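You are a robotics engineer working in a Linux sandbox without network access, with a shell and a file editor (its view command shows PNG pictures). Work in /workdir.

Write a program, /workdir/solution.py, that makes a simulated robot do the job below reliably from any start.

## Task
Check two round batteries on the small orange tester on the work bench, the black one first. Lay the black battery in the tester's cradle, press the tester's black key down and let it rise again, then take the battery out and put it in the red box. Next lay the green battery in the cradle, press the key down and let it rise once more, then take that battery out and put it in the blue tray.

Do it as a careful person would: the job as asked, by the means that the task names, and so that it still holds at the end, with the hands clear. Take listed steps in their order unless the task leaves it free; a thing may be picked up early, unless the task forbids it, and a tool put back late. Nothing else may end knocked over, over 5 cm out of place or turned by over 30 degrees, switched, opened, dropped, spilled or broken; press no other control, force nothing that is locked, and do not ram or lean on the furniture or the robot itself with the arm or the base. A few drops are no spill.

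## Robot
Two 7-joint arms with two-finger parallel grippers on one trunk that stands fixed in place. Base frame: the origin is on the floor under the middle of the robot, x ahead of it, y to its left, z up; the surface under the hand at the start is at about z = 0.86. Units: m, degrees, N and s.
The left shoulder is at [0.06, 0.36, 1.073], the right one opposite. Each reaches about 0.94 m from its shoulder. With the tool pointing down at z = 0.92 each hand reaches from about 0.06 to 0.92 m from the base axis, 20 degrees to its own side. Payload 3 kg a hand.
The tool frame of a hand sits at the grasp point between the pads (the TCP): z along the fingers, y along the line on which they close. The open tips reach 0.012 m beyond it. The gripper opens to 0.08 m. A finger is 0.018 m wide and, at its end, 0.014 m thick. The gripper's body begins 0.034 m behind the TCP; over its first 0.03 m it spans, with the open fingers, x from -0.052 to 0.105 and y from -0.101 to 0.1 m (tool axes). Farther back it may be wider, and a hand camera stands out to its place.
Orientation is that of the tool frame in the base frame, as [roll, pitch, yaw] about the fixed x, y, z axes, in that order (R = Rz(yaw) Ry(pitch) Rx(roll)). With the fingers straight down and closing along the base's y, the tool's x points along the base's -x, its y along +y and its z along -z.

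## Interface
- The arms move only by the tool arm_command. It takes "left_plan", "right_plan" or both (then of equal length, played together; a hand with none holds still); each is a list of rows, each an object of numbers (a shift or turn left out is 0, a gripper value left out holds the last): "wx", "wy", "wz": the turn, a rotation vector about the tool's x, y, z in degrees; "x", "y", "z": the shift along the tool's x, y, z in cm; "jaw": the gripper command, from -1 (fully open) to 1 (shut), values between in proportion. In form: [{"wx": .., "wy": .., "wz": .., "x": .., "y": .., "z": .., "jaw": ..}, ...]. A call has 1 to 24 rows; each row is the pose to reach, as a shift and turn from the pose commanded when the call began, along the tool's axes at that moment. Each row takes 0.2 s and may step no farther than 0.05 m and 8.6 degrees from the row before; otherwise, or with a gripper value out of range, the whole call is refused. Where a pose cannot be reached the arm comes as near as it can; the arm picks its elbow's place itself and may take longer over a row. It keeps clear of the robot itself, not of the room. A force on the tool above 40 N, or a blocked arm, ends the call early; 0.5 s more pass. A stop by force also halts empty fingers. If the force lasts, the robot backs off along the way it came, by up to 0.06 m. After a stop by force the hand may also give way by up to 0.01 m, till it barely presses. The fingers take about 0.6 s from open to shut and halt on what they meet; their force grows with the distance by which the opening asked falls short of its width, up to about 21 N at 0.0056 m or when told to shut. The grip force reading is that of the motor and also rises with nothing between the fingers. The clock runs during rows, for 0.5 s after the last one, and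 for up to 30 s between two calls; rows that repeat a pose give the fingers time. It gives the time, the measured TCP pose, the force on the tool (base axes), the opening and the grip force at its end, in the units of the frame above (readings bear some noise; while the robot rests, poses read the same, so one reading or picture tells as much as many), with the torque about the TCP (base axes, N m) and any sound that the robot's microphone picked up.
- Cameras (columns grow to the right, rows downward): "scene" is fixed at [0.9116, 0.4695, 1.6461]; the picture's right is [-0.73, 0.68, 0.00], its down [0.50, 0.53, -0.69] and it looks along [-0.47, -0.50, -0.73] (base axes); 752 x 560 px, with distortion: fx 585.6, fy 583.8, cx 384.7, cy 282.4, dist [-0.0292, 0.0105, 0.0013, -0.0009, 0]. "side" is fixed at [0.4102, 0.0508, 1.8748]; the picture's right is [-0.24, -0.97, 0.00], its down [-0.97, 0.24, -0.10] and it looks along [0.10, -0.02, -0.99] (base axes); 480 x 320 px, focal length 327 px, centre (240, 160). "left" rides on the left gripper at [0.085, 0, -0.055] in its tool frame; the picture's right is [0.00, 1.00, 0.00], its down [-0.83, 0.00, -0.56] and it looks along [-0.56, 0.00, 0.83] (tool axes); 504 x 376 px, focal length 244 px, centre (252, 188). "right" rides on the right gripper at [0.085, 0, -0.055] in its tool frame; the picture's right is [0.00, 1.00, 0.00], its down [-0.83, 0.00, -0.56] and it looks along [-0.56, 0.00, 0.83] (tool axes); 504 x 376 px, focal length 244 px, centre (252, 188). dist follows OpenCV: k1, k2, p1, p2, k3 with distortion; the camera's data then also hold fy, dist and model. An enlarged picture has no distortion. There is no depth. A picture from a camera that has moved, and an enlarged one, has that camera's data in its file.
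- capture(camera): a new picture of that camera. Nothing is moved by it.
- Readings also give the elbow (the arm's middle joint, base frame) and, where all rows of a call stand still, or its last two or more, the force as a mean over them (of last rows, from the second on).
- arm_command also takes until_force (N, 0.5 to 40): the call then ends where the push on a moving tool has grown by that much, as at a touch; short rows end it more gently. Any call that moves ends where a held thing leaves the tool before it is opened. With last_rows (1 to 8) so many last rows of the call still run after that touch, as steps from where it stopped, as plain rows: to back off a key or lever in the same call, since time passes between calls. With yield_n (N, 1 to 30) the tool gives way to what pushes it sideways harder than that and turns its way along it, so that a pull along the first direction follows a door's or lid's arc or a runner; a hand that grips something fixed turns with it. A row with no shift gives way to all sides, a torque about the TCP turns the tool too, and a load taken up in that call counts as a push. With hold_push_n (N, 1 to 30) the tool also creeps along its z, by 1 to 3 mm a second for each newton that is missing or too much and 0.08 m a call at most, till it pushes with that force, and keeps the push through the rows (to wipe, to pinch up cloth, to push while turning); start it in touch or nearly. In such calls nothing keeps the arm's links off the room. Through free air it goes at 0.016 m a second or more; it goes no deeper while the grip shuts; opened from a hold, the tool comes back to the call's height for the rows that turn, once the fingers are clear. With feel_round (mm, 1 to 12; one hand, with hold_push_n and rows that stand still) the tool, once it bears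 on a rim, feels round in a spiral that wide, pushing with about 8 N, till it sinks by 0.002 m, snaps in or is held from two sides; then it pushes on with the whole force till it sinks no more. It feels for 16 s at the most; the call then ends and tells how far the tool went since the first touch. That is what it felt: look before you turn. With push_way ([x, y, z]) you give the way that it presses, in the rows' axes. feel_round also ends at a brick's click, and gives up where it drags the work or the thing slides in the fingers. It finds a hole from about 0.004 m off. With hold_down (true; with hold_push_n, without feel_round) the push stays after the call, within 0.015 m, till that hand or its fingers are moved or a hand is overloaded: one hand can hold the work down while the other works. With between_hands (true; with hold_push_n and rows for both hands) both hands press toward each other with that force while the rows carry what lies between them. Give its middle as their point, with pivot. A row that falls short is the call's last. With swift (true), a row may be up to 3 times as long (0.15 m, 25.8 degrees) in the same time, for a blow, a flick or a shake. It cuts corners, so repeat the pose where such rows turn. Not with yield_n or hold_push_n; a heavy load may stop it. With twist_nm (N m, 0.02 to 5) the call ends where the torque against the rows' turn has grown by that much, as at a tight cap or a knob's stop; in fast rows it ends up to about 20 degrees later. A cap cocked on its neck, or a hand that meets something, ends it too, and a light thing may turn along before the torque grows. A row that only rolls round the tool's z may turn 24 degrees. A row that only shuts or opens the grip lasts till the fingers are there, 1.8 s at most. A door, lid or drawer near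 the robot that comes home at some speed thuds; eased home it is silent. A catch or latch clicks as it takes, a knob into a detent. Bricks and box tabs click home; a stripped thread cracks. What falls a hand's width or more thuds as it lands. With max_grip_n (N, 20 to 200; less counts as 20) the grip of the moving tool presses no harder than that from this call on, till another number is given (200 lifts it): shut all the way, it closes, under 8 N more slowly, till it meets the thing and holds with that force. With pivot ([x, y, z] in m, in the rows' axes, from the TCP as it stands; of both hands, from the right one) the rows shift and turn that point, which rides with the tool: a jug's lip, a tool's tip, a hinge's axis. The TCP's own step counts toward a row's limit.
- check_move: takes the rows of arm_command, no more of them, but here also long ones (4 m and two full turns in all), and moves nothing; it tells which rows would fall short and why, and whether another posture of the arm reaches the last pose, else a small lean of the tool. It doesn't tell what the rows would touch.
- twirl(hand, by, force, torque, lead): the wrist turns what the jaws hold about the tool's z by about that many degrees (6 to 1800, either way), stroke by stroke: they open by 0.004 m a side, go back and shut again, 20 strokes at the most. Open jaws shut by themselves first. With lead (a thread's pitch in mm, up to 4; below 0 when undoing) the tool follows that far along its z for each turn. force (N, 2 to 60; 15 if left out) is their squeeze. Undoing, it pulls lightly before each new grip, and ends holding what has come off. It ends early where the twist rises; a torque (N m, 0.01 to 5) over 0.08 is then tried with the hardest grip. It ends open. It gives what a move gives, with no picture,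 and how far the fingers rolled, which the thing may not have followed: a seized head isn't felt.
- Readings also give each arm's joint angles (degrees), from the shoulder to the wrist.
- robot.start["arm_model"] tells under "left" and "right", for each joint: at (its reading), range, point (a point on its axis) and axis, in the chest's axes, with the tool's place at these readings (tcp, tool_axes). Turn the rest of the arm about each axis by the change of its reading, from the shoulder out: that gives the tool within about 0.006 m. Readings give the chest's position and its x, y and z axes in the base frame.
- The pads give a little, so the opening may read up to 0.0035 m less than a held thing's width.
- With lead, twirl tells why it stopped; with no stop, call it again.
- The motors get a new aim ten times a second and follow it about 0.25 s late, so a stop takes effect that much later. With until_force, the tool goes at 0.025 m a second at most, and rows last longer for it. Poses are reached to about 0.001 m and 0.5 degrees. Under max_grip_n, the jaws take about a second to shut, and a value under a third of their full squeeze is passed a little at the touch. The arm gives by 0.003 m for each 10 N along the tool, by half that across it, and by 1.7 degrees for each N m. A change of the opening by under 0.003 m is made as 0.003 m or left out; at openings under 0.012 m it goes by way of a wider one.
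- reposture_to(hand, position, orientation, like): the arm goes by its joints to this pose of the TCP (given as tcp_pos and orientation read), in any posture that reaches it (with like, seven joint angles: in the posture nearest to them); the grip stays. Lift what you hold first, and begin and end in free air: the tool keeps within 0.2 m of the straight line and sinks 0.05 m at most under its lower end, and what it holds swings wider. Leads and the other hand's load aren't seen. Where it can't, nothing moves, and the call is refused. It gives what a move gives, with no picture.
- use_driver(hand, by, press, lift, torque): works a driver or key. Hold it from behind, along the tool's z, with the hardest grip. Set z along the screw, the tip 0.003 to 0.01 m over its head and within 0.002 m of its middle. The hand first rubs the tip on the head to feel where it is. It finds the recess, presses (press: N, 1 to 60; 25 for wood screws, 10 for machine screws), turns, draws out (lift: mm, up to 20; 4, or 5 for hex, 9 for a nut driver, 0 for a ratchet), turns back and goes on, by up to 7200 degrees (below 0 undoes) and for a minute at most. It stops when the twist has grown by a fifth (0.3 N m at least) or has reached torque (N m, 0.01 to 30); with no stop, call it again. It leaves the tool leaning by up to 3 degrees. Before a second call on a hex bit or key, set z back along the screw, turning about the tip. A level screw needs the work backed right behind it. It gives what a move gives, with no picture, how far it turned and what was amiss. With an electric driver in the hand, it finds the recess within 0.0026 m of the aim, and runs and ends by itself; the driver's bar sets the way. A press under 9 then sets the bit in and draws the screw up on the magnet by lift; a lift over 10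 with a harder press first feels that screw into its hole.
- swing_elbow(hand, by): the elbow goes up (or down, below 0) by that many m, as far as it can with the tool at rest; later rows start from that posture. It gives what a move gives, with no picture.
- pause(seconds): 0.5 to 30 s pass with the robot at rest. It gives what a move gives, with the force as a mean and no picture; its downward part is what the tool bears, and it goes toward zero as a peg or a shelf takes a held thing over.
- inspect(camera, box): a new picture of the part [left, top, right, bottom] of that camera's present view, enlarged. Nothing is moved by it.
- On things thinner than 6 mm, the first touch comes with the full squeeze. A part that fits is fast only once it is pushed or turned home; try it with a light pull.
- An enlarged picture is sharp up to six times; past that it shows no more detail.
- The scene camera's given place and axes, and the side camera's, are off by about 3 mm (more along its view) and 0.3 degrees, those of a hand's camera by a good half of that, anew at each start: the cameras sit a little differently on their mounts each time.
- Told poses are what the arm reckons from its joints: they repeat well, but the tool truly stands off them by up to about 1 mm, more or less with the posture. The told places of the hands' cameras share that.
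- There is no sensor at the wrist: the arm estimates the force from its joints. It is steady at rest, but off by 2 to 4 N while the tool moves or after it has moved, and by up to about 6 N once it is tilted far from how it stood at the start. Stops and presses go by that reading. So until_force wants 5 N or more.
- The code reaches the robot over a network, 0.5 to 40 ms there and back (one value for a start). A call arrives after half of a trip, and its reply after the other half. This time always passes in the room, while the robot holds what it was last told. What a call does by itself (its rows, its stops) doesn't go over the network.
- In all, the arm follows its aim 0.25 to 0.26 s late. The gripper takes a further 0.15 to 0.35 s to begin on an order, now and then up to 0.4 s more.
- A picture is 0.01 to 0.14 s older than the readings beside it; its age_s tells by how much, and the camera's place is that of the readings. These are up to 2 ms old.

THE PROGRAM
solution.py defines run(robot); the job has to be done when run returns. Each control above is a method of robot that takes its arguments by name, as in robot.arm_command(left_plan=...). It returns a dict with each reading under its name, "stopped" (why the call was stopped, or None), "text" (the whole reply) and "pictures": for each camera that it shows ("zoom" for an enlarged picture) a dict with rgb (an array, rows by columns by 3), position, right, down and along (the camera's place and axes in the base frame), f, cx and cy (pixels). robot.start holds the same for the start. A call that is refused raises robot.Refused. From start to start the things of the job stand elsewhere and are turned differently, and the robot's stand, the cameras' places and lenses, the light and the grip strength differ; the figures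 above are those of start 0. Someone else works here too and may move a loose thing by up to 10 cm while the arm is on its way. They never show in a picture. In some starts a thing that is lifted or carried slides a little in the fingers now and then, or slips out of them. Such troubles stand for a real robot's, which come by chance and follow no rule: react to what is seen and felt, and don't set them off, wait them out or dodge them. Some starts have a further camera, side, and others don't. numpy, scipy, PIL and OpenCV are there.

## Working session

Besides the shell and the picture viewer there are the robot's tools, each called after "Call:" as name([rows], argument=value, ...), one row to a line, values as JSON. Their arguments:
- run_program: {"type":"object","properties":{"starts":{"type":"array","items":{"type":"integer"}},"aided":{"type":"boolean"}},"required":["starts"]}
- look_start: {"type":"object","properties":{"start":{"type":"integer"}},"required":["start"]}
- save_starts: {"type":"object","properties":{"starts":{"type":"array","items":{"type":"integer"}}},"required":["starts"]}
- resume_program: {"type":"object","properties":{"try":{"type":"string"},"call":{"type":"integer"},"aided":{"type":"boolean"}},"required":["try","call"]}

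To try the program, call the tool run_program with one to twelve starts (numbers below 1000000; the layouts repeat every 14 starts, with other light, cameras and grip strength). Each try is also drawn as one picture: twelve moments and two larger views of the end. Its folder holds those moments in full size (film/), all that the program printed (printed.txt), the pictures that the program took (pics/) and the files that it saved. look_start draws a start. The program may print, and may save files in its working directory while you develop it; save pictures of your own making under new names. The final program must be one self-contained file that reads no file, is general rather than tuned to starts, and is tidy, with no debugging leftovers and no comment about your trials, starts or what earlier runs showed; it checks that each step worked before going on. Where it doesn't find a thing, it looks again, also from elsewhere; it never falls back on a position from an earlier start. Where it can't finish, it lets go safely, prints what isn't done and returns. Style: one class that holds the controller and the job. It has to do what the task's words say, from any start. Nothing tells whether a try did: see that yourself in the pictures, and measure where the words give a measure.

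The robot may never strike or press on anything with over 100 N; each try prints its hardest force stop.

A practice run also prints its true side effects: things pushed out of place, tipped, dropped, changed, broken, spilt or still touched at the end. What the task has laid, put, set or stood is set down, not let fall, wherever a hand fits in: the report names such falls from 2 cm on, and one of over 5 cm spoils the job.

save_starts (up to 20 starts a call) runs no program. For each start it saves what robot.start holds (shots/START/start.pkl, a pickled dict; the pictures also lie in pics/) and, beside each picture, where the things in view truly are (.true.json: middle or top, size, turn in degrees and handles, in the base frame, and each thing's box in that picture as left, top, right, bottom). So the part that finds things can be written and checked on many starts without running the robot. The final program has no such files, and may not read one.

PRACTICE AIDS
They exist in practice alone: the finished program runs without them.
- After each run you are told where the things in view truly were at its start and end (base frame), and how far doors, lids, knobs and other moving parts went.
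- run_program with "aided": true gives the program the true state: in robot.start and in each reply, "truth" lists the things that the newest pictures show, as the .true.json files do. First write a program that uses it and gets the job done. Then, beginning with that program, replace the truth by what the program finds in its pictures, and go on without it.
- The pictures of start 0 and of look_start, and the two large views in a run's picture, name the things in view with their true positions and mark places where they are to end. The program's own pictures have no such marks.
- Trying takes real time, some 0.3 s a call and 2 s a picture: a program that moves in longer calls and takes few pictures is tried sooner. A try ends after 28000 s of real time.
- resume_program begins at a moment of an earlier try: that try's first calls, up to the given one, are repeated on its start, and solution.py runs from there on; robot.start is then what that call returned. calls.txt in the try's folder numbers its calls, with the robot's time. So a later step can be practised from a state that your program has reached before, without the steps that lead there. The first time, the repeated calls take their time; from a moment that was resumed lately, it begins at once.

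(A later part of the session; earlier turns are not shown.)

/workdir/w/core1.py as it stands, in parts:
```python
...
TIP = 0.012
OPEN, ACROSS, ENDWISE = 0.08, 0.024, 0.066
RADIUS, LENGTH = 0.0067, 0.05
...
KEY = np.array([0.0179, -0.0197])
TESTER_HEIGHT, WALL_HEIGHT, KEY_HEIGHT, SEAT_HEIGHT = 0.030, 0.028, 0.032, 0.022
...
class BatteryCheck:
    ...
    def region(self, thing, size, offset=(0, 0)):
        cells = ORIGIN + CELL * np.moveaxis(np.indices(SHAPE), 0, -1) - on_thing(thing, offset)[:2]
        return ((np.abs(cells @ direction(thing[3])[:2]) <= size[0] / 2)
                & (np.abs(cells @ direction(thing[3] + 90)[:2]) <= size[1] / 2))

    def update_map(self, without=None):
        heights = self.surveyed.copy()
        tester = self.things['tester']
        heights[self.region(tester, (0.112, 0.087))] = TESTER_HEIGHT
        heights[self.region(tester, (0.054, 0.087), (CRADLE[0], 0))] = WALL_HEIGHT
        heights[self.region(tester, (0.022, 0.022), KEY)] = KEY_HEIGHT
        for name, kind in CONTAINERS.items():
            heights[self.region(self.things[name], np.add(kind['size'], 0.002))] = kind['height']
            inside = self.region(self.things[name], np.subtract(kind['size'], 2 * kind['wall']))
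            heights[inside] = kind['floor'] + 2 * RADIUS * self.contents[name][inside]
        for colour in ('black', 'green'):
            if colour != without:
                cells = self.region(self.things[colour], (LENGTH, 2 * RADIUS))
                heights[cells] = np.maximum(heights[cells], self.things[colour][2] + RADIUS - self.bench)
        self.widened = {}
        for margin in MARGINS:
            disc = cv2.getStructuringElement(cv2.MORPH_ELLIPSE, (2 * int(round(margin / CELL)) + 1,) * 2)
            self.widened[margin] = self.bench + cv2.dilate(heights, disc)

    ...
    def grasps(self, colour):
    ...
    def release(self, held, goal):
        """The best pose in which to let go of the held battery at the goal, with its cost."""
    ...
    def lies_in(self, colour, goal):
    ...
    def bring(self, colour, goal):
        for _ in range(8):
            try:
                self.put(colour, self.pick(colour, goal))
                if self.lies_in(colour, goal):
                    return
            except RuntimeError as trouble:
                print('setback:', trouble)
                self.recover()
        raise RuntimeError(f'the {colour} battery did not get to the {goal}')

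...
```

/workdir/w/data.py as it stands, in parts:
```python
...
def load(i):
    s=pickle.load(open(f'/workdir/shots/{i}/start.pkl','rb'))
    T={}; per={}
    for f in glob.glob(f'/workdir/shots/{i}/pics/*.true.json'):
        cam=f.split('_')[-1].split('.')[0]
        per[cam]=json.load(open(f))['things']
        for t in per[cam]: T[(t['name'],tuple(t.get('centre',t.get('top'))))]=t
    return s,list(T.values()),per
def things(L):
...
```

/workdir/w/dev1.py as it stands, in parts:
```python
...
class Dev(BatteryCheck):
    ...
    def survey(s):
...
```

```bash
cd /workdir && cat w/dev1.py w/base.py w/mont.py w/data.py
```

```text
import pickle, traceback
class Dev(BatteryCheck):
    def __init__(s, robot):
        super().__init__(robot); s.log=[]; s.tag='start'; s.truth={}; s.learn(robot.start)
    def learn(s, rep):
        for t in rep.get('truth', []):
            n=t['name']
            if n=='rechargeable battery':
                if 'green' not in s.truth:
                    if t['centre'][2]<0.869: s.truth['green']=t
                    continue
                tray=s.truth.get('battery tray')
                if t['tilt']==0 and t['centre'][2]==0.87 and t['yaw'] in (-177.0,-174.0): s.truth['tray%d'%t['yaw']]=t
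                elif t['centre'][2]==0.87 and any(k.startswith('tray-') and abs(v['yaw']-t['yaw'])<3 for k,v in s.truth.items()): pass
                else: s.truth['green']=t
            elif n=='battery': s.truth['black']=t
            elif n=='battery tray':
                if 'top' in t: s.truth[n]=t
            elif n=='soap scrap': pass
            else: s.truth[n]=t
    def true(s, name):
        T=s.truth
        if name in ('black','green'): t=T[name]; return np.r_[t['centre'], t['yaw'], 0]
        if name=='box': t=T['spent battery box']; return np.r_[t['centre'][:2],0.86,t['yaw'],0]
        if name=='tray': t=T['battery tray']; return np.r_[t['top'][:2],0.86,t['yaw'],0]
        t=T['battery tester cradle']; p=np.r_[t['top'][:2],0.86,t['yaw']+90,0]; p[:3]=on_thing(p,-CRADLE); return p
    def view(s, rep, key, hand=None):
        s.learn(rep)
        s.log.append(dict(tag=s.tag, pic=rep['pictures'][key], key=key, hand=hand, truth=dict(s.truth), raw=rep.get('truth'), pose=hand and s.measured(hand), gap=hand and s.reply[hand+'_finger_gap'], time=s.reply['time'], held=s.held, things={k:v.copy() for k,v in s.things.items()}))
        return rep
    def follow(s,*a,**k):
        try: super().follow(*a,**k)
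        finally:
            old={k:v for k,v in s.truth.items()}
            s.learn(s.reply)
            if s.reply.get('heard'): print('   heard', s.reply['heard'], s.reply['time'])
            for k,v in s.truth.items():
                if k in old and 'size' in v and not (s.held and k in('black','green')):
                    a,b=(np.array(t.get('centre',t.get('top'))) for t in (old[k],v))
                    if np.linalg.norm(a-b)>0.006: print('   MOVED',k,a,b,old[k].get('yaw'),v.get('yaw'),'t',s.reply['time'],s.tag,{h:np.round(s.pose[h][:3],2) for h in HANDS})
    def calibrate(s):
        s.tag='calib'
        for hand in HANDS:
            s.view(s.robot.inspect(camera=hand, box=[104,235,400,345]),'zoom',hand)
    def survey(s):
        s.tag='survey%d'%sum(l['tag'].startswith('survey') and l['key']=='scene' for l in s.log)
        s.survey_views()
        s.things={n:s.true(n) for n in ('black','green','box','tray','tester')}
        H=np.zeros(SHAPE,np.float32)
        T=s.truth
        def stamp(c,yaw,size,top):
            r=s.region(np.r_[c,yaw],size); H[r]=np.maximum(H[r],top-0.86)
        for k,t in T.items():
            if 'foot_top_z' in t and k not in ('black','green','spent battery box','battery tester') and not k.startswith('tray-'):
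                if k=='label printer': stamp(np.array(t['centre'])+[0,-0.013,0],t['yaw'],(0.13,0.17),0.923)
                else: stamp(t['centre'],t['yaw'],t['size'],t['foot_top_z'][1])
            if k=='label word dial': stamp(t['centre'],0,(0.03,0.03),0.935)
        s.surveyed=H
        s.contents={n:np.zeros(SHAPE,bool) for n in CONTAINERS}
        for k,t in T.items():
            if k.startswith('tray-'): s.contents['tray']|=s.region(np.r_[t['centre'],t['yaw']],(0.052,0.015))
        s.update_map()
        print('survey done', s.reply['time'], {k:np.round(v,3).tolist() for k,v in s.things.items()})
    def measure_battery(s, colour, views):
        for l in s.log[-2:]: l['tag']='battery_'+colour
        new=s.true(colour)
        print('   battery', colour, s.truth[colour]['centre'], s.truth[colour]['yaw'], s.truth[colour]['tilt'], 't', s.reply['time'])
        moved=np.linalg.norm(new[:2]-s.things[colour][:2])>0.02
        s.things[colour]=new
        if moved: raise RuntimeError('battery moved')
    def inhand(s, colour, hand):
        q=s.measured(hand); F=attitude(q); t=s.truth[colour]
        return F.T@(np.array(t['centre'])-q[:3]), F.T@direction(t['yaw'])
    def measure_held(s, colour):
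        s.note('held', colour, s.held.hand)
        s.held.centre, s.held.axis = s.inhand(colour, s.held.hand)
    def measure_goal(s, hand, goal):
        s.tag='goal_'+goal
        s.view(s.robot.capture(camera=hand),hand,hand)
        if goal=='tester': s.close_up(hand, on_thing(s.things[goal],(0,0),0.03), 0.075)
        s.things[goal]=s.true(goal)
    def note(s, tag, colour, hand):
        s.tag=tag+'_'+colour
        if tag.startswith('key'):
            s.view(s.robot.capture(camera=hand),hand,hand); return
        if tag in ('gripped','held','low'):
            s.view(s.robot.inspect(camera=hand, box=[152,180,352,330]),'zoom',hand)
        c,a=s.inhand(colour,hand); t=s.truth[colour]
        print('  ',tag,colour,hand,'pose',np.round(s.measured(hand),4).tolist(),'in hand mm',np.round(c*1000,1),'plan',np.round(s.held.centre*1000,1),'yaw',round(float(wrap(t['yaw']-s.measured(hand)[3]))),'tilt',t['tilt'],'gap',s.reply[hand+'_finger_gap'],'F',s.reply[hand+'_ft_force'],'t',s.reply['time'])
    def plan(s, colour, goal):
        g,t=super().plan(colour,goal); print('plan',colour,goal,'->',t,g.hand,np.round(g.pose,3).tolist(),g.gap,round(g.cost,1)); return g,t

def run(robot):
    d=Dev(robot)
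    try: d.run()
    except Exception: traceback.print_exc(file=__import__('sys').stdout)
    for l in d.log: l['held']=l['held'] and dict(vars(l['held']))
    pickle.dump(d.log,open('log.pkl','wb'))
import numpy as np, cv2, pickle, time
from scipy.spatial.transform import Rotation as Rot

def down(yaw=0.0):
    return Rot.from_euler('z', yaw, degrees=True).as_matrix() @ np.diag([-1., 1., -1.])

class Ctl:
    def __init__(s, robot):
        s.r = robot; s.last = robot.start; s.pose = {}; s.log=[]
        for h in ('left', 'right'): s.sync(h)
    def meas(s, h):
        return np.array(s.last[h+'_tcp_pos']), Rot.from_euler('xyz', s.last[h+'_orientation'], degrees=True).as_matrix()
    def sync(s, h): s.pose[h] = s.meas(h)
    def rows(s, h, p, R, step=0.04, turn=7.0, jaw=None):
        p0, R0 = s.pose[h]
        d = R0.T @ (np.array(p) - p0); w = Rot.from_matrix(R0.T @ R).as_rotvec(degrees=True)
        n = max(1, int(np.ceil(max(np.linalg.norm(d)/step, np.linalg.norm(w)/turn))))
        rows = []
        for i in range(1, n+1):
            t = i/n
            row = dict(zip(('x','y','z','wx','wy','wz'), [float(v) for v in np.r_[d*t*100, w*t]]))
            if jaw is not None: row['jaw'] = jaw
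            rows.append(row)
        return rows
    def move(s, h, p, R=None, step=0.04, turn=7.0, jaw=None, hold=0, **kw):
        if R is None: R = s.pose[h][1]
        rows = s.rows(h, p, R, step, turn, jaw)
        if len(rows) + hold > 24:
            p0, R0 = s.pose[h]
            s.move(h, (p0+p)/2, R0 @ Rot.from_rotvec(Rot.from_matrix(R0.T@R).as_rotvec()/2).as_matrix(), step, turn, jaw, **kw)
            return s.move(h, p, R, step, turn, jaw, hold, **kw)
        rows += [rows[-1]]*hold
        s.last = s.r.arm_command(**{h+'_plan': rows}, **kw)
        s.pose[h] = (np.array(p, float), R)
        m = s.meas(h)
        print('move', h, np.round(p,4), '->', m[0], s.last[h+'_orientation'], 'F', s.last[h+'_ft_force'], 'gap', s.last[h+'_finger_gap'], s.last[h+'_finger_force'], s.last['stopped'], 't', s.last['time'], list(s.last.get('pictures', {})))
        if s.last['stopped']: s.sync(h)
        return s.last
    def keep(s, name, rep):
        s.log.append((name, rep)); pickle.dump(s.log, open('log.pkl','wb'))
        return rep
def proj(c, p):
    d = np.array(p) - c['position']
    return np.array([c['cx'] + c['f']*(d@c['right'])/(d@c['along']), c['cy'] + c['f']*(d@c['down'])/(d@c['along'])])
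def zoom(s, cam, p, half):
    c = s.r.capture(camera=cam)['pictures'][cam]
    u = proj(c, p)
    return s.r.inspect(camera=cam, box=[int(u[0]-half), int(u[1]-half*.75), int(u[0]+half), int(u[1]+half*.75)])
def tilt(yaw, pitch, flip=False):
    # fingers lean toward the direction yaw by pitch
    R = Rot.from_euler('z', yaw, degrees=True).as_matrix() @ Rot.from_euler('y', -pitch, degrees=True).as_matrix() @ down(180 if flip else 0)
    return R
def bat(r, name='battery'):
    for t in r.get('truth', []):
        if t['name'] == name: return t
def tcp_for(tip, R):
    # tip: middle of the finger ends
    return np.array(tip) - 0.012*R[:,2]
import pickle,cv2,numpy as np,sys
def montage(ims, out, cols=3, size=(504,376), names=None):
    T=[]
    for i,im in enumerate(ims):
        im=cv2.resize(im,size,interpolation=cv2.INTER_AREA if im.shape[1]>size[0] else cv2.INTER_CUBIC)
        if im.ndim==2: im=cv2.cvtColor(im,cv2.COLOR_GRAY2BGR)
        if names: cv2.putText(im,str(names[i]),(5,18),0,0.6,(255,0,255),2)
        T.append(im)
    while len(T)%cols: T.append(np.zeros_like(T[0]))
    cv2.imwrite(out,np.vstack([np.hstack(T[i:i+cols]) for i in range(0,len(T),cols)]))
if __name__=='__main__':
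    L=dict(pickle.load(open(sys.argv[1]+'/log.pkl','rb')))
    names=sys.argv[3:]
    montage([list(L[n]['pictures'].values())[0]['rgb'][:,:,::-1].copy() for n in names],sys.argv[2],names=names)
import pickle,json,glob,numpy as np
def load(i):
    s=pickle.load(open(f'/workdir/shots/{i}/start.pkl','rb'))
    T={}; per={}
    for f in glob.glob(f'/workdir/shots/{i}/pics/*.true.json'):
        cam=f.split('_')[-1].split('.')[0]
        per[cam]=json.load(open(f))['things']
        for t in per[cam]: T[(t['name'],tuple(t.get('centre',t.get('top'))))]=t
    return s,list(T.values()),per
def things(L):
    o={}
    cr=[t for t in L if t['name']=='battery tester cradle']
    for t in L:
        n=t['name']
        if n=='battery': o['black']=(np.array(t['centre']),t['yaw'])
        if n=='rechargeable battery' and t['centre'][2]<0.869: o['green']=(np.array(t['centre']),t['yaw'])
        if n=='spent battery box': o['box']=(np.array(t['centre']),t['yaw'])
        if n=='battery tray' and 'top' in t: o['tray']=(np.array(t['top']),t['yaw'])
        if n=='battery tester cradle': o['tester']=(np.array(t['top'])-[0.015,0.018,0],t['yaw']+90)
    return o
```

```bash
cd /workdir && cut -c1-260 runs/009_start0/printed.txt | head -40; cat > w/dbg1.py <<'E'
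import sys,pickle,numpy as np
sys.path.insert(0,'/workdir/w')
exec(open('/workdir/w/core1.py').read()+open('/workdir/w/dev1.py').read())
from data import load
log=pickle.load(open('/workdir/runs/009_start0/log.pkl','rb'))
s,L,per=load(0)
class R: start=s
d=Dev(R); d.truth=log[-1]['truth']; d.survey_views=lambda:None
d.survey()
d.update_map(without='black')
print(d.lies_in('black','tester'), len(d.grasps('black')))
t=d.things['tester']
for p in d.grasps('black')[:3]: print(p); print(d.release(p,'box'))
E
python w/dbg1.py
```

```text
survey done 34.0 {'black': [0.586, 0.117, 0.867, -86.0, 0.0], 'green': [0.433, 0.259, 0.867, 4.0, 0.0], 'box': [0.448, -0.089, 0.86, -101.0, 0.0], 'tray': [0.67, 0.2, 0.86, -90.0, 0.0], 'tester': [0.75, 0.04, 0.86, -8.0, 0.0]}
plan black tester -> tester left [0.586, 0.122, 0.873, -86.0, 4.0, 0.0] 0.024 3.5
   battery black [0.586, 0.117, 0.867] -86.0 0 t 39.9
plan black tester -> tester left [0.586, 0.122, 0.873, -86.0, 4.0, 0.0] 0.024 3.5
   gripped black left pose [0.586, 0.1224, 0.8748, -86.0143, 4.1, -0.1995] in hand mm [-4.9  0.6  8.2] plan [-4.9 -0.   8.3] yaw 0 tilt 1 gap 0.0129 F [-1.4, -0.3, -0.6] t 48.5
   lifted black left pose [0.5856, 0.1228, 0.9048, -85.9143, 4.1, -0.1995] in hand mm [-5.2  0.   9.2] plan [-4.9 -0.   8.3] yaw 0 tilt 1 gap 0.0129 F [0.4, -0.4, -1.3] t 49.7
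   held black left pose [0.7586, 0.059, 0.9357, -8.1428, 8.2001, -0.2969] in hand mm [-5.2 -0.   9.5] plan [-4.9 -0.   8.3] yaw 0 tilt 2 gap 0.0125 F [-1.2, -0.9, -0.8] t 53.4
   low black left pose [0.7586, 0.0589, 0.9097, -8.1428, 8.2001, -0.2969] in hand mm [-5.2  0.1  9.5] plan [-5.2 -0.   9.5] yaw 0 tilt 2 gap 0.0125 F [-0.8, -0.1, -0.1] t 56.4
   down black left pose [0.7587, 0.0588, 0.902, -8.1285, 8.2, -0.198] in hand mm [-5.   0.1  9.8] plan [-5.2 -0.   9.5] yaw 0 tilt 2 gap 0.0125 F [-0.3, -1.0, -0.1] t 58.6
   battery black [0.764, 0.058, 0.889] -8.0 0 t 64.3
   heard click 71.5
   key 0.008 0.0029 [-3.5, 1.0, 8.2] click
   risen None
setback: there is no room to grasp the black battery
survey done 107.2 {'black': [0.764, 0.058, 0.889, -8.0, 0.0], 'green': [0.433, 0.259, 0.867, 4.0, 0.0], 'box': [0.448, -0.089, 0.86, -101.0, 0.0], 'tray': [0.67, 0.2, 0.86, -90.0, 0.0], 'tester': [0.75, 0.04, 0.86, -8.0, 0.0]}
setback: there is no room to grasp the black battery
survey done 136.4 {'black': [0.764, 0.058, 0.889, -8.0, 0.0], 'green': [0.433, 0.259, 0.867, 4.0, 0.0], 'box': [0.448, -0.089, 0.86, -101.0, 0.0], 'tray': [0.67, 0.2, 0.86, -90.0, 0.0], 'tester': [0.75, 0.04, 0.86, -8.0, 0.0]}
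setback: there is no room to grasp the black battery
survey done 165.6 {'black': [0.764, 0.058, 0.889, -8.0, 0.0], 'green': [0.433, 0.259, 0.867, 4.0, 0.0], 'box': [0.448, -0.089, 0.86, -101.0, 0.0], 'tray': [0.67, 0.2, 0.86, -90.0, 0.0], 'tester': [0.75, 0.04, 0.86, -8.0, 0.0]}
setback: there is no room to grasp the black battery
survey done 195.6 {'black': [0.764, 0.058, 0.889, -8.0, 0.0], 'green': [0.433, 0.259, 0.867, 4.0, 0.0], 'box': [0.448, -0.089, 0.86, -101.0, 0.0], 'tray': [0.67, 0.2, 0.86, -90.0, 0.0], 'tester': [0.75, 0.04, 0.86, -8.0, 0.0]}
setback: there is no room to grasp the black battery
survey done 224.9 {'black': [0.764, 0.058, 0.889, -8.0, 0.0], 'green': [0.433, 0.259, 0.867, 4.0, 0.0], 'box': [0.448, -0.089, 0.86, -101.0, 0.0], 'tray': [0.67, 0.2, 0.86, -90.0, 0.0], 'tester': [0.75, 0.04, 0.86, -8.0, 0.0]}
setback: there is no room to grasp the black battery
survey done 254.1 {'black': [0.764, 0.058, 0.889, -8.0, 0.0], 'green': [0.433, 0.259, 0.867, 4.0, 0.0], 'box': [0.448, -0.089, 0.86, -101.0, 0.0], 'tray': [0.67, 0.2, 0.86, -90.0, 0.0], 'tester': [0.75, 0.04, 0.86, -8.0, 0.0]}
setback: there is no room to grasp the black battery
survey done 283.3 {'black': [0.764, 0.058, 0.889, -8.0, 0.0], 'green': [0.433, 0.259, 0.867, 4.0, 0.0], 'box': [0.448, -0.089, 0.86, -101.0, 0.0], 'tray': [0.67, 0.2, 0.86, -90.0, 0.0], 'tester': [0.75, 0.04, 0.86, -8.0, 0.0]}
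setback: there is no room to grasp the black battery
survey done 311.8 {'black': [0.764, 0.058, 0.889, -8.0, 0.0], 'green': [0.433, 0.259, 0.867, 4.0, 0.0], 'box': [0.448, -0.089, 0.86, -101.0, 0.0], 'tray': [0.67, 0.2, 0.86, -90.0, 0.0], 'tester': [0.75, 0.04, 0.86, -8.0, 0.0]}
Traceback (most recent call last):
  File "solution.py", line 597, in run
    try: d.run()
         ~~~~~^^
  File "solution.py", line 474, in run
    self.bring(colour, container)
    ~~~~~~~~~~^^^^^^^^^^^^^^^^^^^
  File "solution.py", line 434, in bring
    raise RuntimeError(f'the {colour} battery did not get to the {goal}')
RuntimeError: the black battery did not get to the box
survey done 0.0 {'black': [0.764, 0.058, 0.889, -8.0, 0.0], 'green': [0.433, 0.259, 0.867, 4.0, 0.0], 'box': [0.448, -0.089, 0.86, -101.0, 0.0], 'tray': [0.67, 0.2, 0.86, -90.0, 0.0], 'tester': [0.75, 0.04, 0.86, -8.0, 0.0]}
True 0
```

View /workdir/start0/pics/000_scene.png

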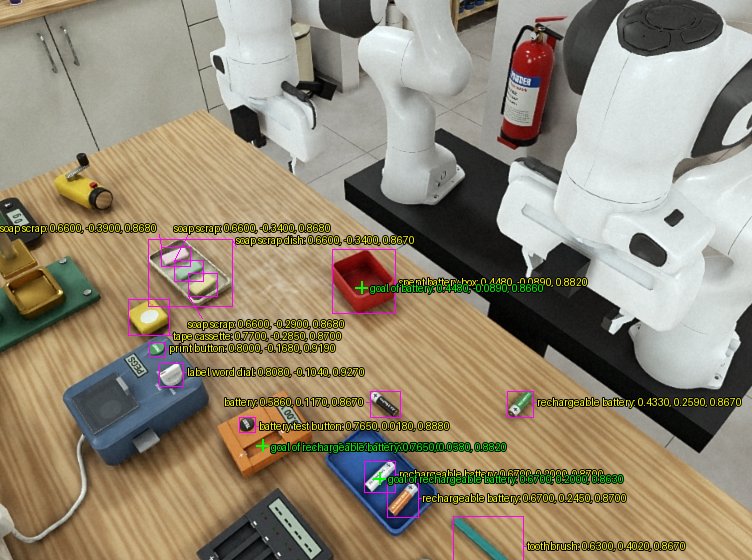

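```bash
cd /workdir && python - <<'E'
s=open('w/core1.py').read()
s=s.replace("        heights[self.region(tester, (0.022, 0.022), KEY)] = KEY_HEIGHT\n","")
s=s.replace("OPEN, ACROSS, ENDWISE = 0.08, 0.024, 0.066","OPEN, ACROSS, ENDWISE = 0.08, 0.022, 0.066")
s=s.replace("for _ in range(8):\n            try:","for _ in range(5):\n            try:")
open('w/core1.py','w').write(s)
s=open('w/dev1.py').read()
s=s.replace("import pickle, traceback\n","""import pickle, traceback, builtins
_dbg=[]
def print(*a,**k): _dbg.append(' '.join(map(str,a)))
""")
s=s.replace("    except Exception: traceback.print_exc(file=__import__('sys').stdout)\n","    except Exception: print(traceback.format_exc()); builtins.print('FAILED',_dbg[-1][-200:])\n    open('dbg.txt','w').write('\\n'.join(_dbg)+'\\n')\n")
open('w/dev1.py','w').write(s)
E
sed -i 's/^print(d.lies_in/import builtins; print=builtins.print\nprint(d.lies_in/' w/dbg1.py; python w/dbg1.py | cut -c1-300; cat w/core1.py w/dev1.py > solution.py
```

```text
True 30
namespace(hand='left', pose=array([ 0.764,  0.058,  0.9  , -8.   ,  0.   ,  0.   ]), gap=0.022, cost=np.float64(0.2408729301413511), lift=0.0, pitch=np.float64(0.0), centre=array([0.   , 0.   , 0.011]), axis=array([-1.00000000e+00,  3.96708966e-18,  0.00000000e+00]))
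(array([  0.448 ,  -0.089 ,   0.8807, -41.    ,   0.    ,   0.    ]), np.float64(1.3116732346130435))
namespace(hand='left', pose=array([ 0.7661749 ,  0.05769434,  0.90059858, -8.        ,  4.        ,
        0.        ]), gap=0.022, cost=np.float64(0.6417833914224547), lift=0.0, pitch=np.float64(4.0), centre=array([3.00000000e-03, 4.69727563e-18, 1.14171190e-02]), axis=array([-9.97564050e-01,  3.96708966e-18,  6.97564737e-02]))
(array([  0.44965755,  -0.09044089,   0.88129858, -41.        ,
         4.        ,   0.        ]), np.float64(1.7123682066167596))
namespace(hand='left', pose=array([ 0.7618251 ,  0.05830566,  0.90059858, -8.        , -4.        ,
        0.        ]), gap=0.022, cost=np.float64(0.7383112985423859), lift=0.0, pitch=np.float64(-4.0), centre=array([-3.00000000e-03, -4.69727563e-18,  1.14171190e-02]), axis=array([-9.97564050e-01,  3.96708966e-18, -6.97564737e-02]))
(array([  0.44634245,  -0.08755911,   0.88129858, -41.        ,
        -4.        ,   0.        ]), np.float64(1.711157874568147))
```

Call:
run_program(starts=[0,1,2,3,4,5,6], aided=true)

```text
start 0: the program ran to its end; ended at 186 s after 144 calls; force stops 0; side effects: none; picture: runs/010_start0/film.png
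truly, at the start (base frame, m): battery middle [0.586, 0.117, 0.867], turned -86.0 degrees; battery tester cradle top [0.765, 0.058, 0.882], turned -98.0 degrees; battery test button middle [0.765, 0.018, 0.888], slid to -0.0 (shut 0.0, open 0.003); spent battery box middle [0.448, -0.089, 0.882], turned -101.0 degrees; rechargeable battery middle [0.433, 0.259, 0.867], turned 4.0 degrees; battery tray top [0.67, 0.2, 0.863], turned -90.0 degrees; soap scrap middle [0.66, -0.29, 0.868], turned 98.0 degrees; print button middle [0.8, -0.168, 0.919], slid to -0.0 (shut 0.0, open 0.003); soap scrap middle [0.66, -0.34, 0.868], turned 90.0 degrees; label word dial middle [0.808, -0.104, 0.927], turned to -0.0 degrees (shut -60.0, open 60.0); soap scrap dish middle [0.66, -0.34, 0.867], turned -87.0 degrees; toothbrush middle [0.63, 0.402, 0.867], turned 94.0 degrees; rechargeable battery middle [0.67, 0.245, 0.87], turned -174.0 degrees; soap scrap middle [0.66, -0.39, 0.868], turned 82.0 degrees; rechargeable battery middle [0.67, 0.2, 0.87], turned -177.0 degrees; tape cassette middle [0.77, -0.285, 0.87], turned -90.0 degrees
truly, at the end (base frame, m): battery middle [0.447, -0.089, 0.87], turned -41.0 degrees; battery tester cradle top [0.765, 0.058, 0.882], turned -98.0 degrees; battery test button middle [0.765, 0.018, 0.888], slid to -0.0 (shut 0.0, open 0.003); spent battery box middle [0.448, -0.089, 0.882], turned -101.0 degrees; rechargeable battery middle [0.67, 0.163, 0.87], turned -120.0 degrees; battery tray top [0.67, 0.2, 0.863], turned -90.0 degrees; reading glasses middle [0.65, 0.6, 0.868], turned 98.0 degrees; torch switch middle [0.691, -0.661, 0.904], slid to -0.0 (shut 0.0, open 0.012); torch crank middle [0.69, -0.726, 0.917], turned to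 0.0 degrees (shut 0.0, open 360.0); toothbrush middle [0.63, 0.402, 0.867], turned 94.0 degrees; nine-volt battery middle [0.65, 0.76, 0.868], turned -100.0 degrees
truly, parts that move: battery test button slides from 0 (shut) to 3 (open) mm: -0 at the start, -0 to 3 on the way, -0 at the end; print button slides from 0 (shut) to 3 (open) mm: -0 at the start, -0 to -0 on the way, -0 at the end; label word dial turns from -60 (shut) to 60 (open) degrees: -0 at the start, -0 to -0 on the way, -0 at the end; torch switch slides from 0 (shut) to 12 (open) mm: -0 at the start, -0 to -0 on the way, -0 at the end; torch crank turns from 0 (shut) to 360 (open) degrees: 0 at the start, 0 to 0 on the way, 0 at the end; uv steriliser start button slides from 0 (shut) to 3 (open) mm: -0 at the start, -0 to -0 on the way, -0 at the end; uv steriliser lid turns from 0 (shut) to 105 (open) degrees: -0 at the start, -0 to -0 on the way, -0 at the end; label printer lid turns from 0 (shut) to 105 (open) degrees: -0 at the start, -0 to -0 on the way, -0 at the end

start 1: the program ran to its end; ended at 225 s after 169 calls; force stops 0; side effects: none; picture: runs/010_start1/film.png
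truly, at the start (base frame, m): battery middle [0.847, -0.015, 0.867], turned -134.0 degrees; battery tester cradle top [0.765, 0.008, 0.882], turned -98.0 degrees; battery test button middle [0.765, -0.032, 0.888], slid to -0.0 (shut 0.0, open 0.003); spent battery box middle [0.518, -0.227, 0.882], turned 147.0 degrees; rechargeable battery middle [0.456, 0.025, 0.867], turned -162.0 degrees; battery tray top [0.67, 0.15, 0.863], turned -90.0 degrees; soap scrap middle [0.66, -0.34, 0.868], turned 98.0 degrees; print button middle [0.8, -0.218, 0.919], slid to -0.0 (shut 0.0, open 0.003); soap scrap middle [0.66, -0.39, 0.868], turned 90.0 degrees; rechargeable battery middle [0.67, 0.195, 0.87], turned -174.0 degrees; rechargeable battery middle [0.67, 0.15, 0.87], turned -177.0 degrees; soap scrap dish middle [0.66, -0.39, 0.867], turned -87.0 degrees; label word dial middle [0.808, -0.154, 0.927], turned to -0.0 degrees (shut -60.0, open 60.0); battery tray middle [0.67, 0.15, 0.868], turned -90.0 degrees; uv steriliser start button middle [0.797, 0.275, 0.934], slid to -0.0 (shut 0.0, open 0.003); soap scrap middle [0.66, -0.44, 0.868], turned 82.0 degrees
truly, at the end (base frame, m): battery middle [0.518, -0.227, 0.87], turned -93.0 degrees; battery tester cradle top [0.765, 0.008, 0.882], turned -98.0 degrees; battery test button middle [0.765, -0.032, 0.888], slid to -0.0 (shut 0.0, open 0.003); spent battery box middle [0.518, -0.227, 0.882], turned 147.0 degrees; rechargeable battery middle [0.671, 0.114, 0.87], turned -120.0 degrees; battery tray top [0.67, 0.15, 0.863], turned -90.0 degrees; reading glasses middle [0.65, 0.55, 0.868], turned 98.0 degrees; nine-volt battery middle [0.65, 0.71, 0.868], turned -100.0 degrees; torch switch middle [0.691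, -0.711, 0.904], slid to -0.0 (shut 0.0, open 0.012); soap scrap middle [0.66, -0.44, 0.868], turned 82.0 degrees; torch crank middle [0.69, -0.776, 0.917], turned to 0.0 degrees (shut 0.0, open 360.0)
truly, parts that move: battery test button slides from 0 (shut) to 3 (open) mm: -0 at the start, -0 to 3 on the way, -0 at the end; print button slides from 0 (shut) to 3 (open) mm: -0 at the start, -0 to -0 on the way, -0 at the end; label word dial turns from -60 (shut) to 60 (open) degrees: -0 at the start, -0 to -0 on the way, -0 at the end; uv steriliser start button slides from 0 (shut) to 3 (open) mm: -0 at the start, -0 to -0 on the way, -0 at the end; label printer lid turns from 0 (shut) to 105 (open) degrees: -0 at the start, -0 to -0 on the way, -0 at the end; uv steriliser lid turns from 0 (shut) to 105 (open) degrees: -0 at the start, -0 to -0 on the way, -0 at the end; bench inner right top drawer slides from 0 (shut) to 347 (open) mm: 0 at the start, 0 to 0 on the way, 0 at the end; press ram slides from 0 (shut) to 80 (open) mm: -0 at the start, -0 to -0 on the way, -0 at the end

start 2: the program ran to its end; ended at 182 s after 142 calls; force stops 0; side effects: none; picture: runs/010_start2/film.png
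truly, at the start (base frame, m): battery middle [0.557, 0.113, 0.867], turned 116.0 degrees; battery tester cradle top [0.765, -0.042, 0.882], turned -98.0 degrees; battery test button middle [0.765, -0.082, 0.888], slid to -0.0 (shut 0.0, open 0.003); spent battery box middle [0.589, -0.138, 0.882], turned -34.0 degrees; rechargeable battery middle [0.457, 0.088, 0.867], turned 127.0 degrees; battery tray top [0.67, 0.1, 0.863], turned -90.0 degrees; rechargeable battery middle [0.67, 0.145, 0.87], turned -174.0 degrees; rechargeable battery middle [0.67, 0.1, 0.87], turned -177.0 degrees; battery tray middle [0.67, 0.1, 0.868], turned -90.0 degrees; toothbrush middle [0.63, 0.302, 0.867], turned 94.0 degrees; baby soother middle [0.71, 0.235, 0.878], turned 110.0 degrees; uv steriliser start button middle [0.797, 0.225, 0.934], slid to -0.0 (shut 0.0, open 0.003); label word dial middle [0.808, -0.204, 0.927], turned to -0.0 degrees (shut -60.0, open 60.0); soap scrap middle [0.66, -0.39, 0.868], turned 98.0 degrees; print button middle [0.8, -0.268, 0.919], slid to -0.0 (shut 0.0, open 0.003); battery tester middle [0.75, -0.06, 0.875], turned -98.0 degrees
truly, at the end (base frame, m): battery middle [0.588, -0.138, 0.87], turned 56.0 degrees; battery tester cradle top [0.765, -0.042, 0.882], turned -98.0 degrees; battery test button middle [0.765, -0.083, 0.888], slid to -0.0 (shut 0.0, open 0.003); spent battery box middle [0.589, -0.138, 0.882], turned -34.0 degrees; rechargeable battery middle [0.67, 0.064, 0.87], turned 75.0 degrees; battery tray top [0.67, 0.1, 0.863], turned -90.0 degrees; nine-volt battery middle [0.65, 0.66, 0.868], turned -100.0 degrees; reading glasses middle [0.65, 0.5, 0.868], turned 98.0 degrees; soap scrap middle [0.66, -0.49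, 0.868], turned 82.0 degrees; soap scrap middle [0.66, -0.44, 0.868], turned 90.0 degrees; soap scrap dish middle [0.66, -0.44, 0.867], turned -87.0 degrees
truly, parts that move: battery test button slides from 0 (shut) to 3 (open) mm: -0 at the start, -0 to 3 on the way, -0 at the end; uv steriliser start button slides from 0 (shut) to 3 (open) mm: -0 at the start, -0 to -0 on the way, -0 at the end; label word dial turns from -60 (shut) to 60 (open) degrees: -0 at the start, -0 to -0 on the way, -0 at the end; print button slides from 0 (shut) to 3 (open) mm: -0 at the start, -0 to -0 on the way, -0 at the end; bench inner left top drawer slides from 0 (shut) to 347 (open) mm: 0 at the start, 0 to 0 on the way, 0 at the end; ultrasonic cleaner start button slides from 0 (shut) to 3 (open) mm: -0 at the start, -0 to -0 on the way, -0 at the end; uv steriliser lid turns from 0 (shut) to 105 (open) degrees: -0 at the start, -0 to -0 on the way, -0 at the end; torch switch slides from 0 (shut) to 12 (open) mm: -0 at the start, -0 to -0 on the way, -0 at the end

start 3: the program ran to its end; ended at 189 s after 143 calls; force stops 0; side effects: none; picture: runs/010_start3/film.png
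truly, at the start (base frame, m): battery middle [0.561, -0.088, 0.867], turned 79.0 degrees; battery tester cradle top [0.765, 0.008, 0.882], turned -98.0 degrees; battery test button middle [0.765, -0.032, 0.888], slid to -0.0 (shut 0.0, open 0.003); spent battery box middle [0.468, -0.219, 0.882], turned 81.0 degrees; rechargeable battery middle [0.544, 0.097, 0.867], turned 37.0 degrees; battery tray top [0.67, 0.15, 0.863], turned -90.0 degrees; print button middle [0.8, -0.218, 0.919], slid to -0.0 (shut 0.0, open 0.003); soap scrap middle [0.66, -0.34, 0.868], turned 98.0 degrees; uv steriliser start button middle [0.797, 0.275, 0.934], slid to -0.0 (shut 0.0, open 0.003); label word dial middle [0.808, -0.154, 0.927], turned to -0.0 degrees (shut -60.0, open 60.0); rechargeable battery middle [0.67, 0.195, 0.87], turned -174.0 degrees; rechargeable battery middle [0.67, 0.15, 0.87], turned -177.0 degrees; soap scrap middle [0.66, -0.39, 0.868], turned 90.0 degrees; battery tray middle [0.67, 0.15, 0.868], turned -90.0 degrees; soap scrap dish middle [0.66, -0.39, 0.867], turned -87.0 degrees; baby soother middle [0.71, 0.285, 0.878], turned 110.0 degrees
truly, at the end (base frame, m): battery middle [0.469, -0.219, 0.87], turned -39.0 degrees; battery tester cradle top [0.765, 0.008, 0.882], turned -98.0 degrees; battery test button middle [0.765, -0.032, 0.888], slid to -0.0 (shut 0.0, open 0.003); spent battery box middle [0.468, -0.219, 0.882], turned 81.0 degrees; rechargeable battery middle [0.67, 0.114, 0.87], turned -45.0 degrees; battery tray top [0.67, 0.15, 0.863], turned -90.0 degrees; reading glasses middle [0.65, 0.55, 0.868], turned 98.0 degrees; nine-volt battery middle [0.65, 0.71, 0.868], turned -100.0 degrees; torch switch middle [0.691,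 -0.71, 0.904], slid to -0.0 (shut 0.0, open 0.012); soap scrap middle [0.66, -0.44, 0.868], turned 82.0 degrees; torch crank middle [0.691, -0.776, 0.917], turned to 0.0 degrees (shut 0.0, open 360.0)
truly, parts that move: battery test button slides from 0 (shut) to 3 (open) mm: -0 at the start, -0 to 3 on the way, -0 at the end; print button slides from 0 (shut) to 3 (open) mm: -0 at the start, -0 to -0 on the way, -0 at the end; uv steriliser start button slides from 0 (shut) to 3 (open) mm: -0 at the start, -0 to -0 on the way, -0 at the end; label word dial turns from -60 (shut) to 60 (open) degrees: -0 at the start, -0 to -0 on the way, -0 at the end; label printer lid turns from 0 (shut) to 105 (open) degrees: -0 at the start, -0 to -0 on the way, -0 at the end; torch crank turns from 0 (shut) to 360 (open) degrees: 0 at the start, 0 to 0 on the way, 0 at the end; uv steriliser lid turns from 0 (shut) to 105 (open) degrees: -0 at the start, -0 to -0 on the way, -0 at the end; bench inner right top drawer slides from 0 (shut) to 347 (open) mm: 0 at the start, 0 to 0 on the way, 0 at the end

start 4: the program ran to its end; ended at 208 s after 144 calls; force stops 0; side effects: none; picture: runs/010_start4/film.png
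truly, at the start (base frame, m): battery middle [0.489, -0.077, 0.867], turned 153.0 degrees; battery tester cradle top [0.765, 0.008, 0.882], turned -98.0 degrees; battery test button middle [0.765, -0.032, 0.888], slid to -0.0 (shut 0.0, open 0.003); spent battery box middle [0.53, -0.304, 0.882], turned 127.0 degrees; rechargeable battery middle [0.403, 0.069, 0.867], turned 120.0 degrees; battery tray top [0.67, 0.15, 0.863], turned -90.0 degrees; soap scrap middle [0.66, -0.34, 0.868], turned 98.0 degrees; rechargeable battery middle [0.67, 0.195, 0.87], turned -174.0 degrees; soap scrap middle [0.66, -0.39, 0.868], turned 90.0 degrees; rechargeable battery middle [0.67, 0.15, 0.87], turned -177.0 degrees; soap scrap dish middle [0.66, -0.39, 0.867], turned -87.0 degrees; battery tray middle [0.67, 0.15, 0.868], turned -90.0 degrees; soap scrap middle [0.66, -0.44, 0.868], turned 82.0 degrees; uv steriliser start button middle [0.797, 0.275, 0.934], slid to -0.0 (shut 0.0, open 0.003); baby soother middle [0.71, 0.285, 0.878], turned 110.0 degrees; toothbrush middle [0.63, 0.352, 0.867], turned 94.0 degrees
truly, at the end (base frame, m): battery middle [0.53, -0.304, 0.87], turned 37.0 degrees; battery tester cradle top [0.765, 0.008, 0.882], turned -98.0 degrees; battery test button middle [0.765, -0.032, 0.888], slid to -0.0 (shut 0.0, open 0.003); spent battery box middle [0.53, -0.304, 0.882], turned 127.0 degrees; rechargeable battery middle [0.671, 0.114, 0.87], turned -120.0 degrees; battery tray top [0.67, 0.15, 0.863], turned -90.0 degrees; reading glasses middle [0.65, 0.55, 0.868], turned 98.0 degrees; nine-volt battery middle [0.65, 0.71, 0.868], turned -100.0 degrees; torch switch middle [0.691, -0.711, 0.904], slid to -0.0 (shut 0.0, open 0.012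); soap scrap middle [0.66, -0.44, 0.868], turned 82.0 degrees; torch crank middle [0.69, -0.776, 0.917], turned to 0.0 degrees (shut 0.0, open 360.0)
truly, parts that move: battery test button slides from 0 (shut) to 3 (open) mm: -0 at the start, -0 to 3 on the way, -0 at the end; uv steriliser start button slides from 0 (shut) to 3 (open) mm: -0 at the start, -0 to -0 on the way, -0 at the end; print button slides from 0 (shut) to 3 (open) mm: -0 at the start, -0 to -0 on the way, -0 at the end; label word dial turns from -60 (shut) to 60 (open) degrees: -0 at the start, -0 to -0 on the way, -0 at the end; press ram slides from 0 (shut) to 80 (open) mm: -0 at the start, -0 to -0 on the way, -0 at the end; torch switch slides from 0 (shut) to 12 (open) mm: -0 at the start, -0 to -0 on the way, -0 at the end; torch crank turns from 0 (shut) to 360 (open) degrees: 0 at the start, 0 to 0 on the way, 0 at the end; uv steriliser lid turns from 0 (shut) to 105 (open) degrees: -0 at the start, -0 to -0 on the way, -0 at the end

start 5: the program ran to its end; ended at 207 s after 147 calls; force stops 0; side effects: none; picture: runs/010_start5/film.png
truly, at the start (base frame, m): battery middle [0.694, -0.133, 0.867], turned -179.0 degrees; battery tester cradle top [0.765, 0.008, 0.882], turned -98.0 degrees; battery test button middle [0.765, -0.032, 0.888], slid to -0.0 (shut 0.0, open 0.003); spent battery box middle [0.48, -0.072, 0.882], turned 165.0 degrees; rechargeable battery middle [0.445, 0.123, 0.867], turned 55.0 degrees; battery tray top [0.67, 0.15, 0.863], turned -90.0 degrees; rechargeable battery middle [0.67, 0.195, 0.87], turned -174.0 degrees; rechargeable battery middle [0.67, 0.15, 0.87], turned -177.0 degrees; battery tray middle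 [0.67, 0.15, 0.868], turned -90.0 degrees; toothbrush middle [0.63, 0.352, 0.867], turned 94.0 degrees; baby soother middle [0.71, 0.285, 0.878], turned 110.0 degrees; soap scrap middle [0.66, -0.34, 0.868], turned 98.0 degrees; uv steriliser start button middle [0.797, 0.275, 0.934], slid to -0.0 (shut 0.0, open 0.003); soap scrap middle [0.66, -0.39, 0.868], turned 90.0 degrees; soap scrap dish middle [0.66, -0.39, 0.867], turned -87.0 degrees; print button middle [0.8, -0.218, 0.919], slid to -0.0 (shut 0.0, open 0.003)
truly, at the end (base frame, m): battery middle [0.48, -0.072, 0.87], turned -90.0 degrees; battery tester cradle top [0.765, 0.008, 0.882], turned -98.0 degrees; battery test button middle [0.765, -0.032, 0.888], slid to -0.0 (shut 0.0, open 0.003); spent battery box middle [0.48, -0.072, 0.882], turned 165.0 degrees; rechargeable battery middle [0.669, 0.114, 0.87], turned -60.0 degrees; battery tray top [0.67, 0.15, 0.863], turned -90.0 degrees; torch switch middle [0.691, -0.71, 0.904], slid to -0.0 (shut 0.0, open 0.012); soap scrap middle [0.66, -0.44, 0.868], turned 82.0 degrees; torch crank middle [0.691, -0.776, 0.917], turned to 0.0 degrees (shut 0.0, open 360.0)
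truly, parts that move: battery test button slides from 0 (shut) to 3 (open) mm: -0 at the start, -0 to 3 on the way, -0 at the end; uv steriliser start button slides from 0 (shut) to 3 (open) mm: -0 at the start, -0 to -0 on the way, -0 at the end; print button slides from 0 (shut) to 3 (open) mm: -0 at the start, -0 to -0 on the way, -0 at the end; label word dial turns from -60 (shut) to 60 (open) degrees: -0 at the start, -0 to -0 on the way, -0 at the end; uv steriliser lid turns from 0 (shut) to 105 (open) degrees: -0 at the start, -0 to -0 on the way, -0 at the end; bench inner right top drawer slides from 0 (shut) to 347 (open) mm: 0 at the start, 0 to 0 on the way, 0 at the end; label printer lid turns from 0 (shut) to 105 (open) degrees: -0 at the start, -0 to -0 on the way, -0 at the end; press ram slides from 0 (shut) to 80 (open) mm: -0 at the start, -0 to -0 on the way, -0 at the end

start 6: the program ran to its end; ended at 170 s after 139 calls; force stops 0; side effects: none; picture: runs/010_start6/film.png
truly, at the start (base frame, m): battery middle [0.482, -0.05, 0.867], turned -129.0 degrees; battery tester cradle top [0.815, 0.058, 0.882], turned -98.0 degrees; battery test button middle [0.815, 0.018, 0.888], slid to -0.0 (shut 0.0, open 0.003); spent battery box middle [0.677, 0.001, 0.882], turned -90.0 degrees; rechargeable battery middle [0.431, 0.065, 0.867], turned -23.0 degrees; battery tray top [0.72, 0.2, 0.863], turned -90.0 degrees; soap scrap middle [0.71, -0.29, 0.868], turned 98.0 degrees; print button middle [0.85, -0.168, 0.919], slid to -0.0 (shut 0.0, open 0.003); soap scrap middle [0.71, -0.34, 0.868], turned 90.0 degrees; label word dial middle [0.858, -0.104, 0.927], turned to -0.0 degrees (shut -60.0, open 60.0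); soap scrap dish middle [0.71, -0.34, 0.867], turned -87.0 degrees; tape cassette middle [0.82, -0.285, 0.87], turned -90.0 degrees; soap scrap middle [0.71, -0.39, 0.868], turned 82.0 degrees; toothbrush middle [0.68, 0.402, 0.867], turned 94.0 degrees; uv steriliser start button middle [0.847, 0.325, 0.934], slid to -0.0 (shut 0.0, open 0.003); label printer middle [0.91, -0.117, 0.889], turned -90.0 degrees
truly, at the end (base frame, m): battery middle [0.678, 0.0, 0.87], turned -30.0 degrees; battery tester cradle top [0.814, 0.054, 0.882], turned -98.0 degrees; battery test button middle [0.815, 0.014, 0.888], slid to -0.0 (shut 0.0, open 0.003); spent battery box middle [0.677, 0.001, 0.882], turned -90.0 degrees; rechargeable battery middle [0.72, 0.164, 0.87], turned -45.0 degrees; battery tray top [0.72, 0.2, 0.863], turned -90.0 degrees; reading glasses middle [0.7, 0.6, 0.868], turned 98.0 degrees
truly, parts that move: battery test button slides from 0 (shut) to 3 (open) mm: -0 at the start, -0 to 3 on the way, -0 at the end; print button slides from 0 (shut) to 3 (open) mm: -0 at the start, -0 to -0 on the way, -0 at the end; label word dial turns from -60 (shut) to 60 (open) degrees: -0 at the start, -0 to -0 on the way, -0 at the end; uv steriliser start button slides from 0 (shut) to 3 (open) mm: -0 at the start, -0 to -0 on the way, -0 at the end; label printer lid turns from 0 (shut) to 105 (open) degrees: -0 at the start, -0 to -0 on the way, -0 at the end; press ram slides from 0 (shut) to 80 (open) mm: -0 at the start, -0 to -0 on the way, -0 at the end; uv steriliser lid turns from 0 (shut) to 105 (open) degrees: -0 at the start, -0 to -0 on the way, -0 at the end; bench inner right top drawer slides from 0 (shut) to 347 (open) mm: 0 at the start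, 0 to 0 on the way, 0 at the end
```

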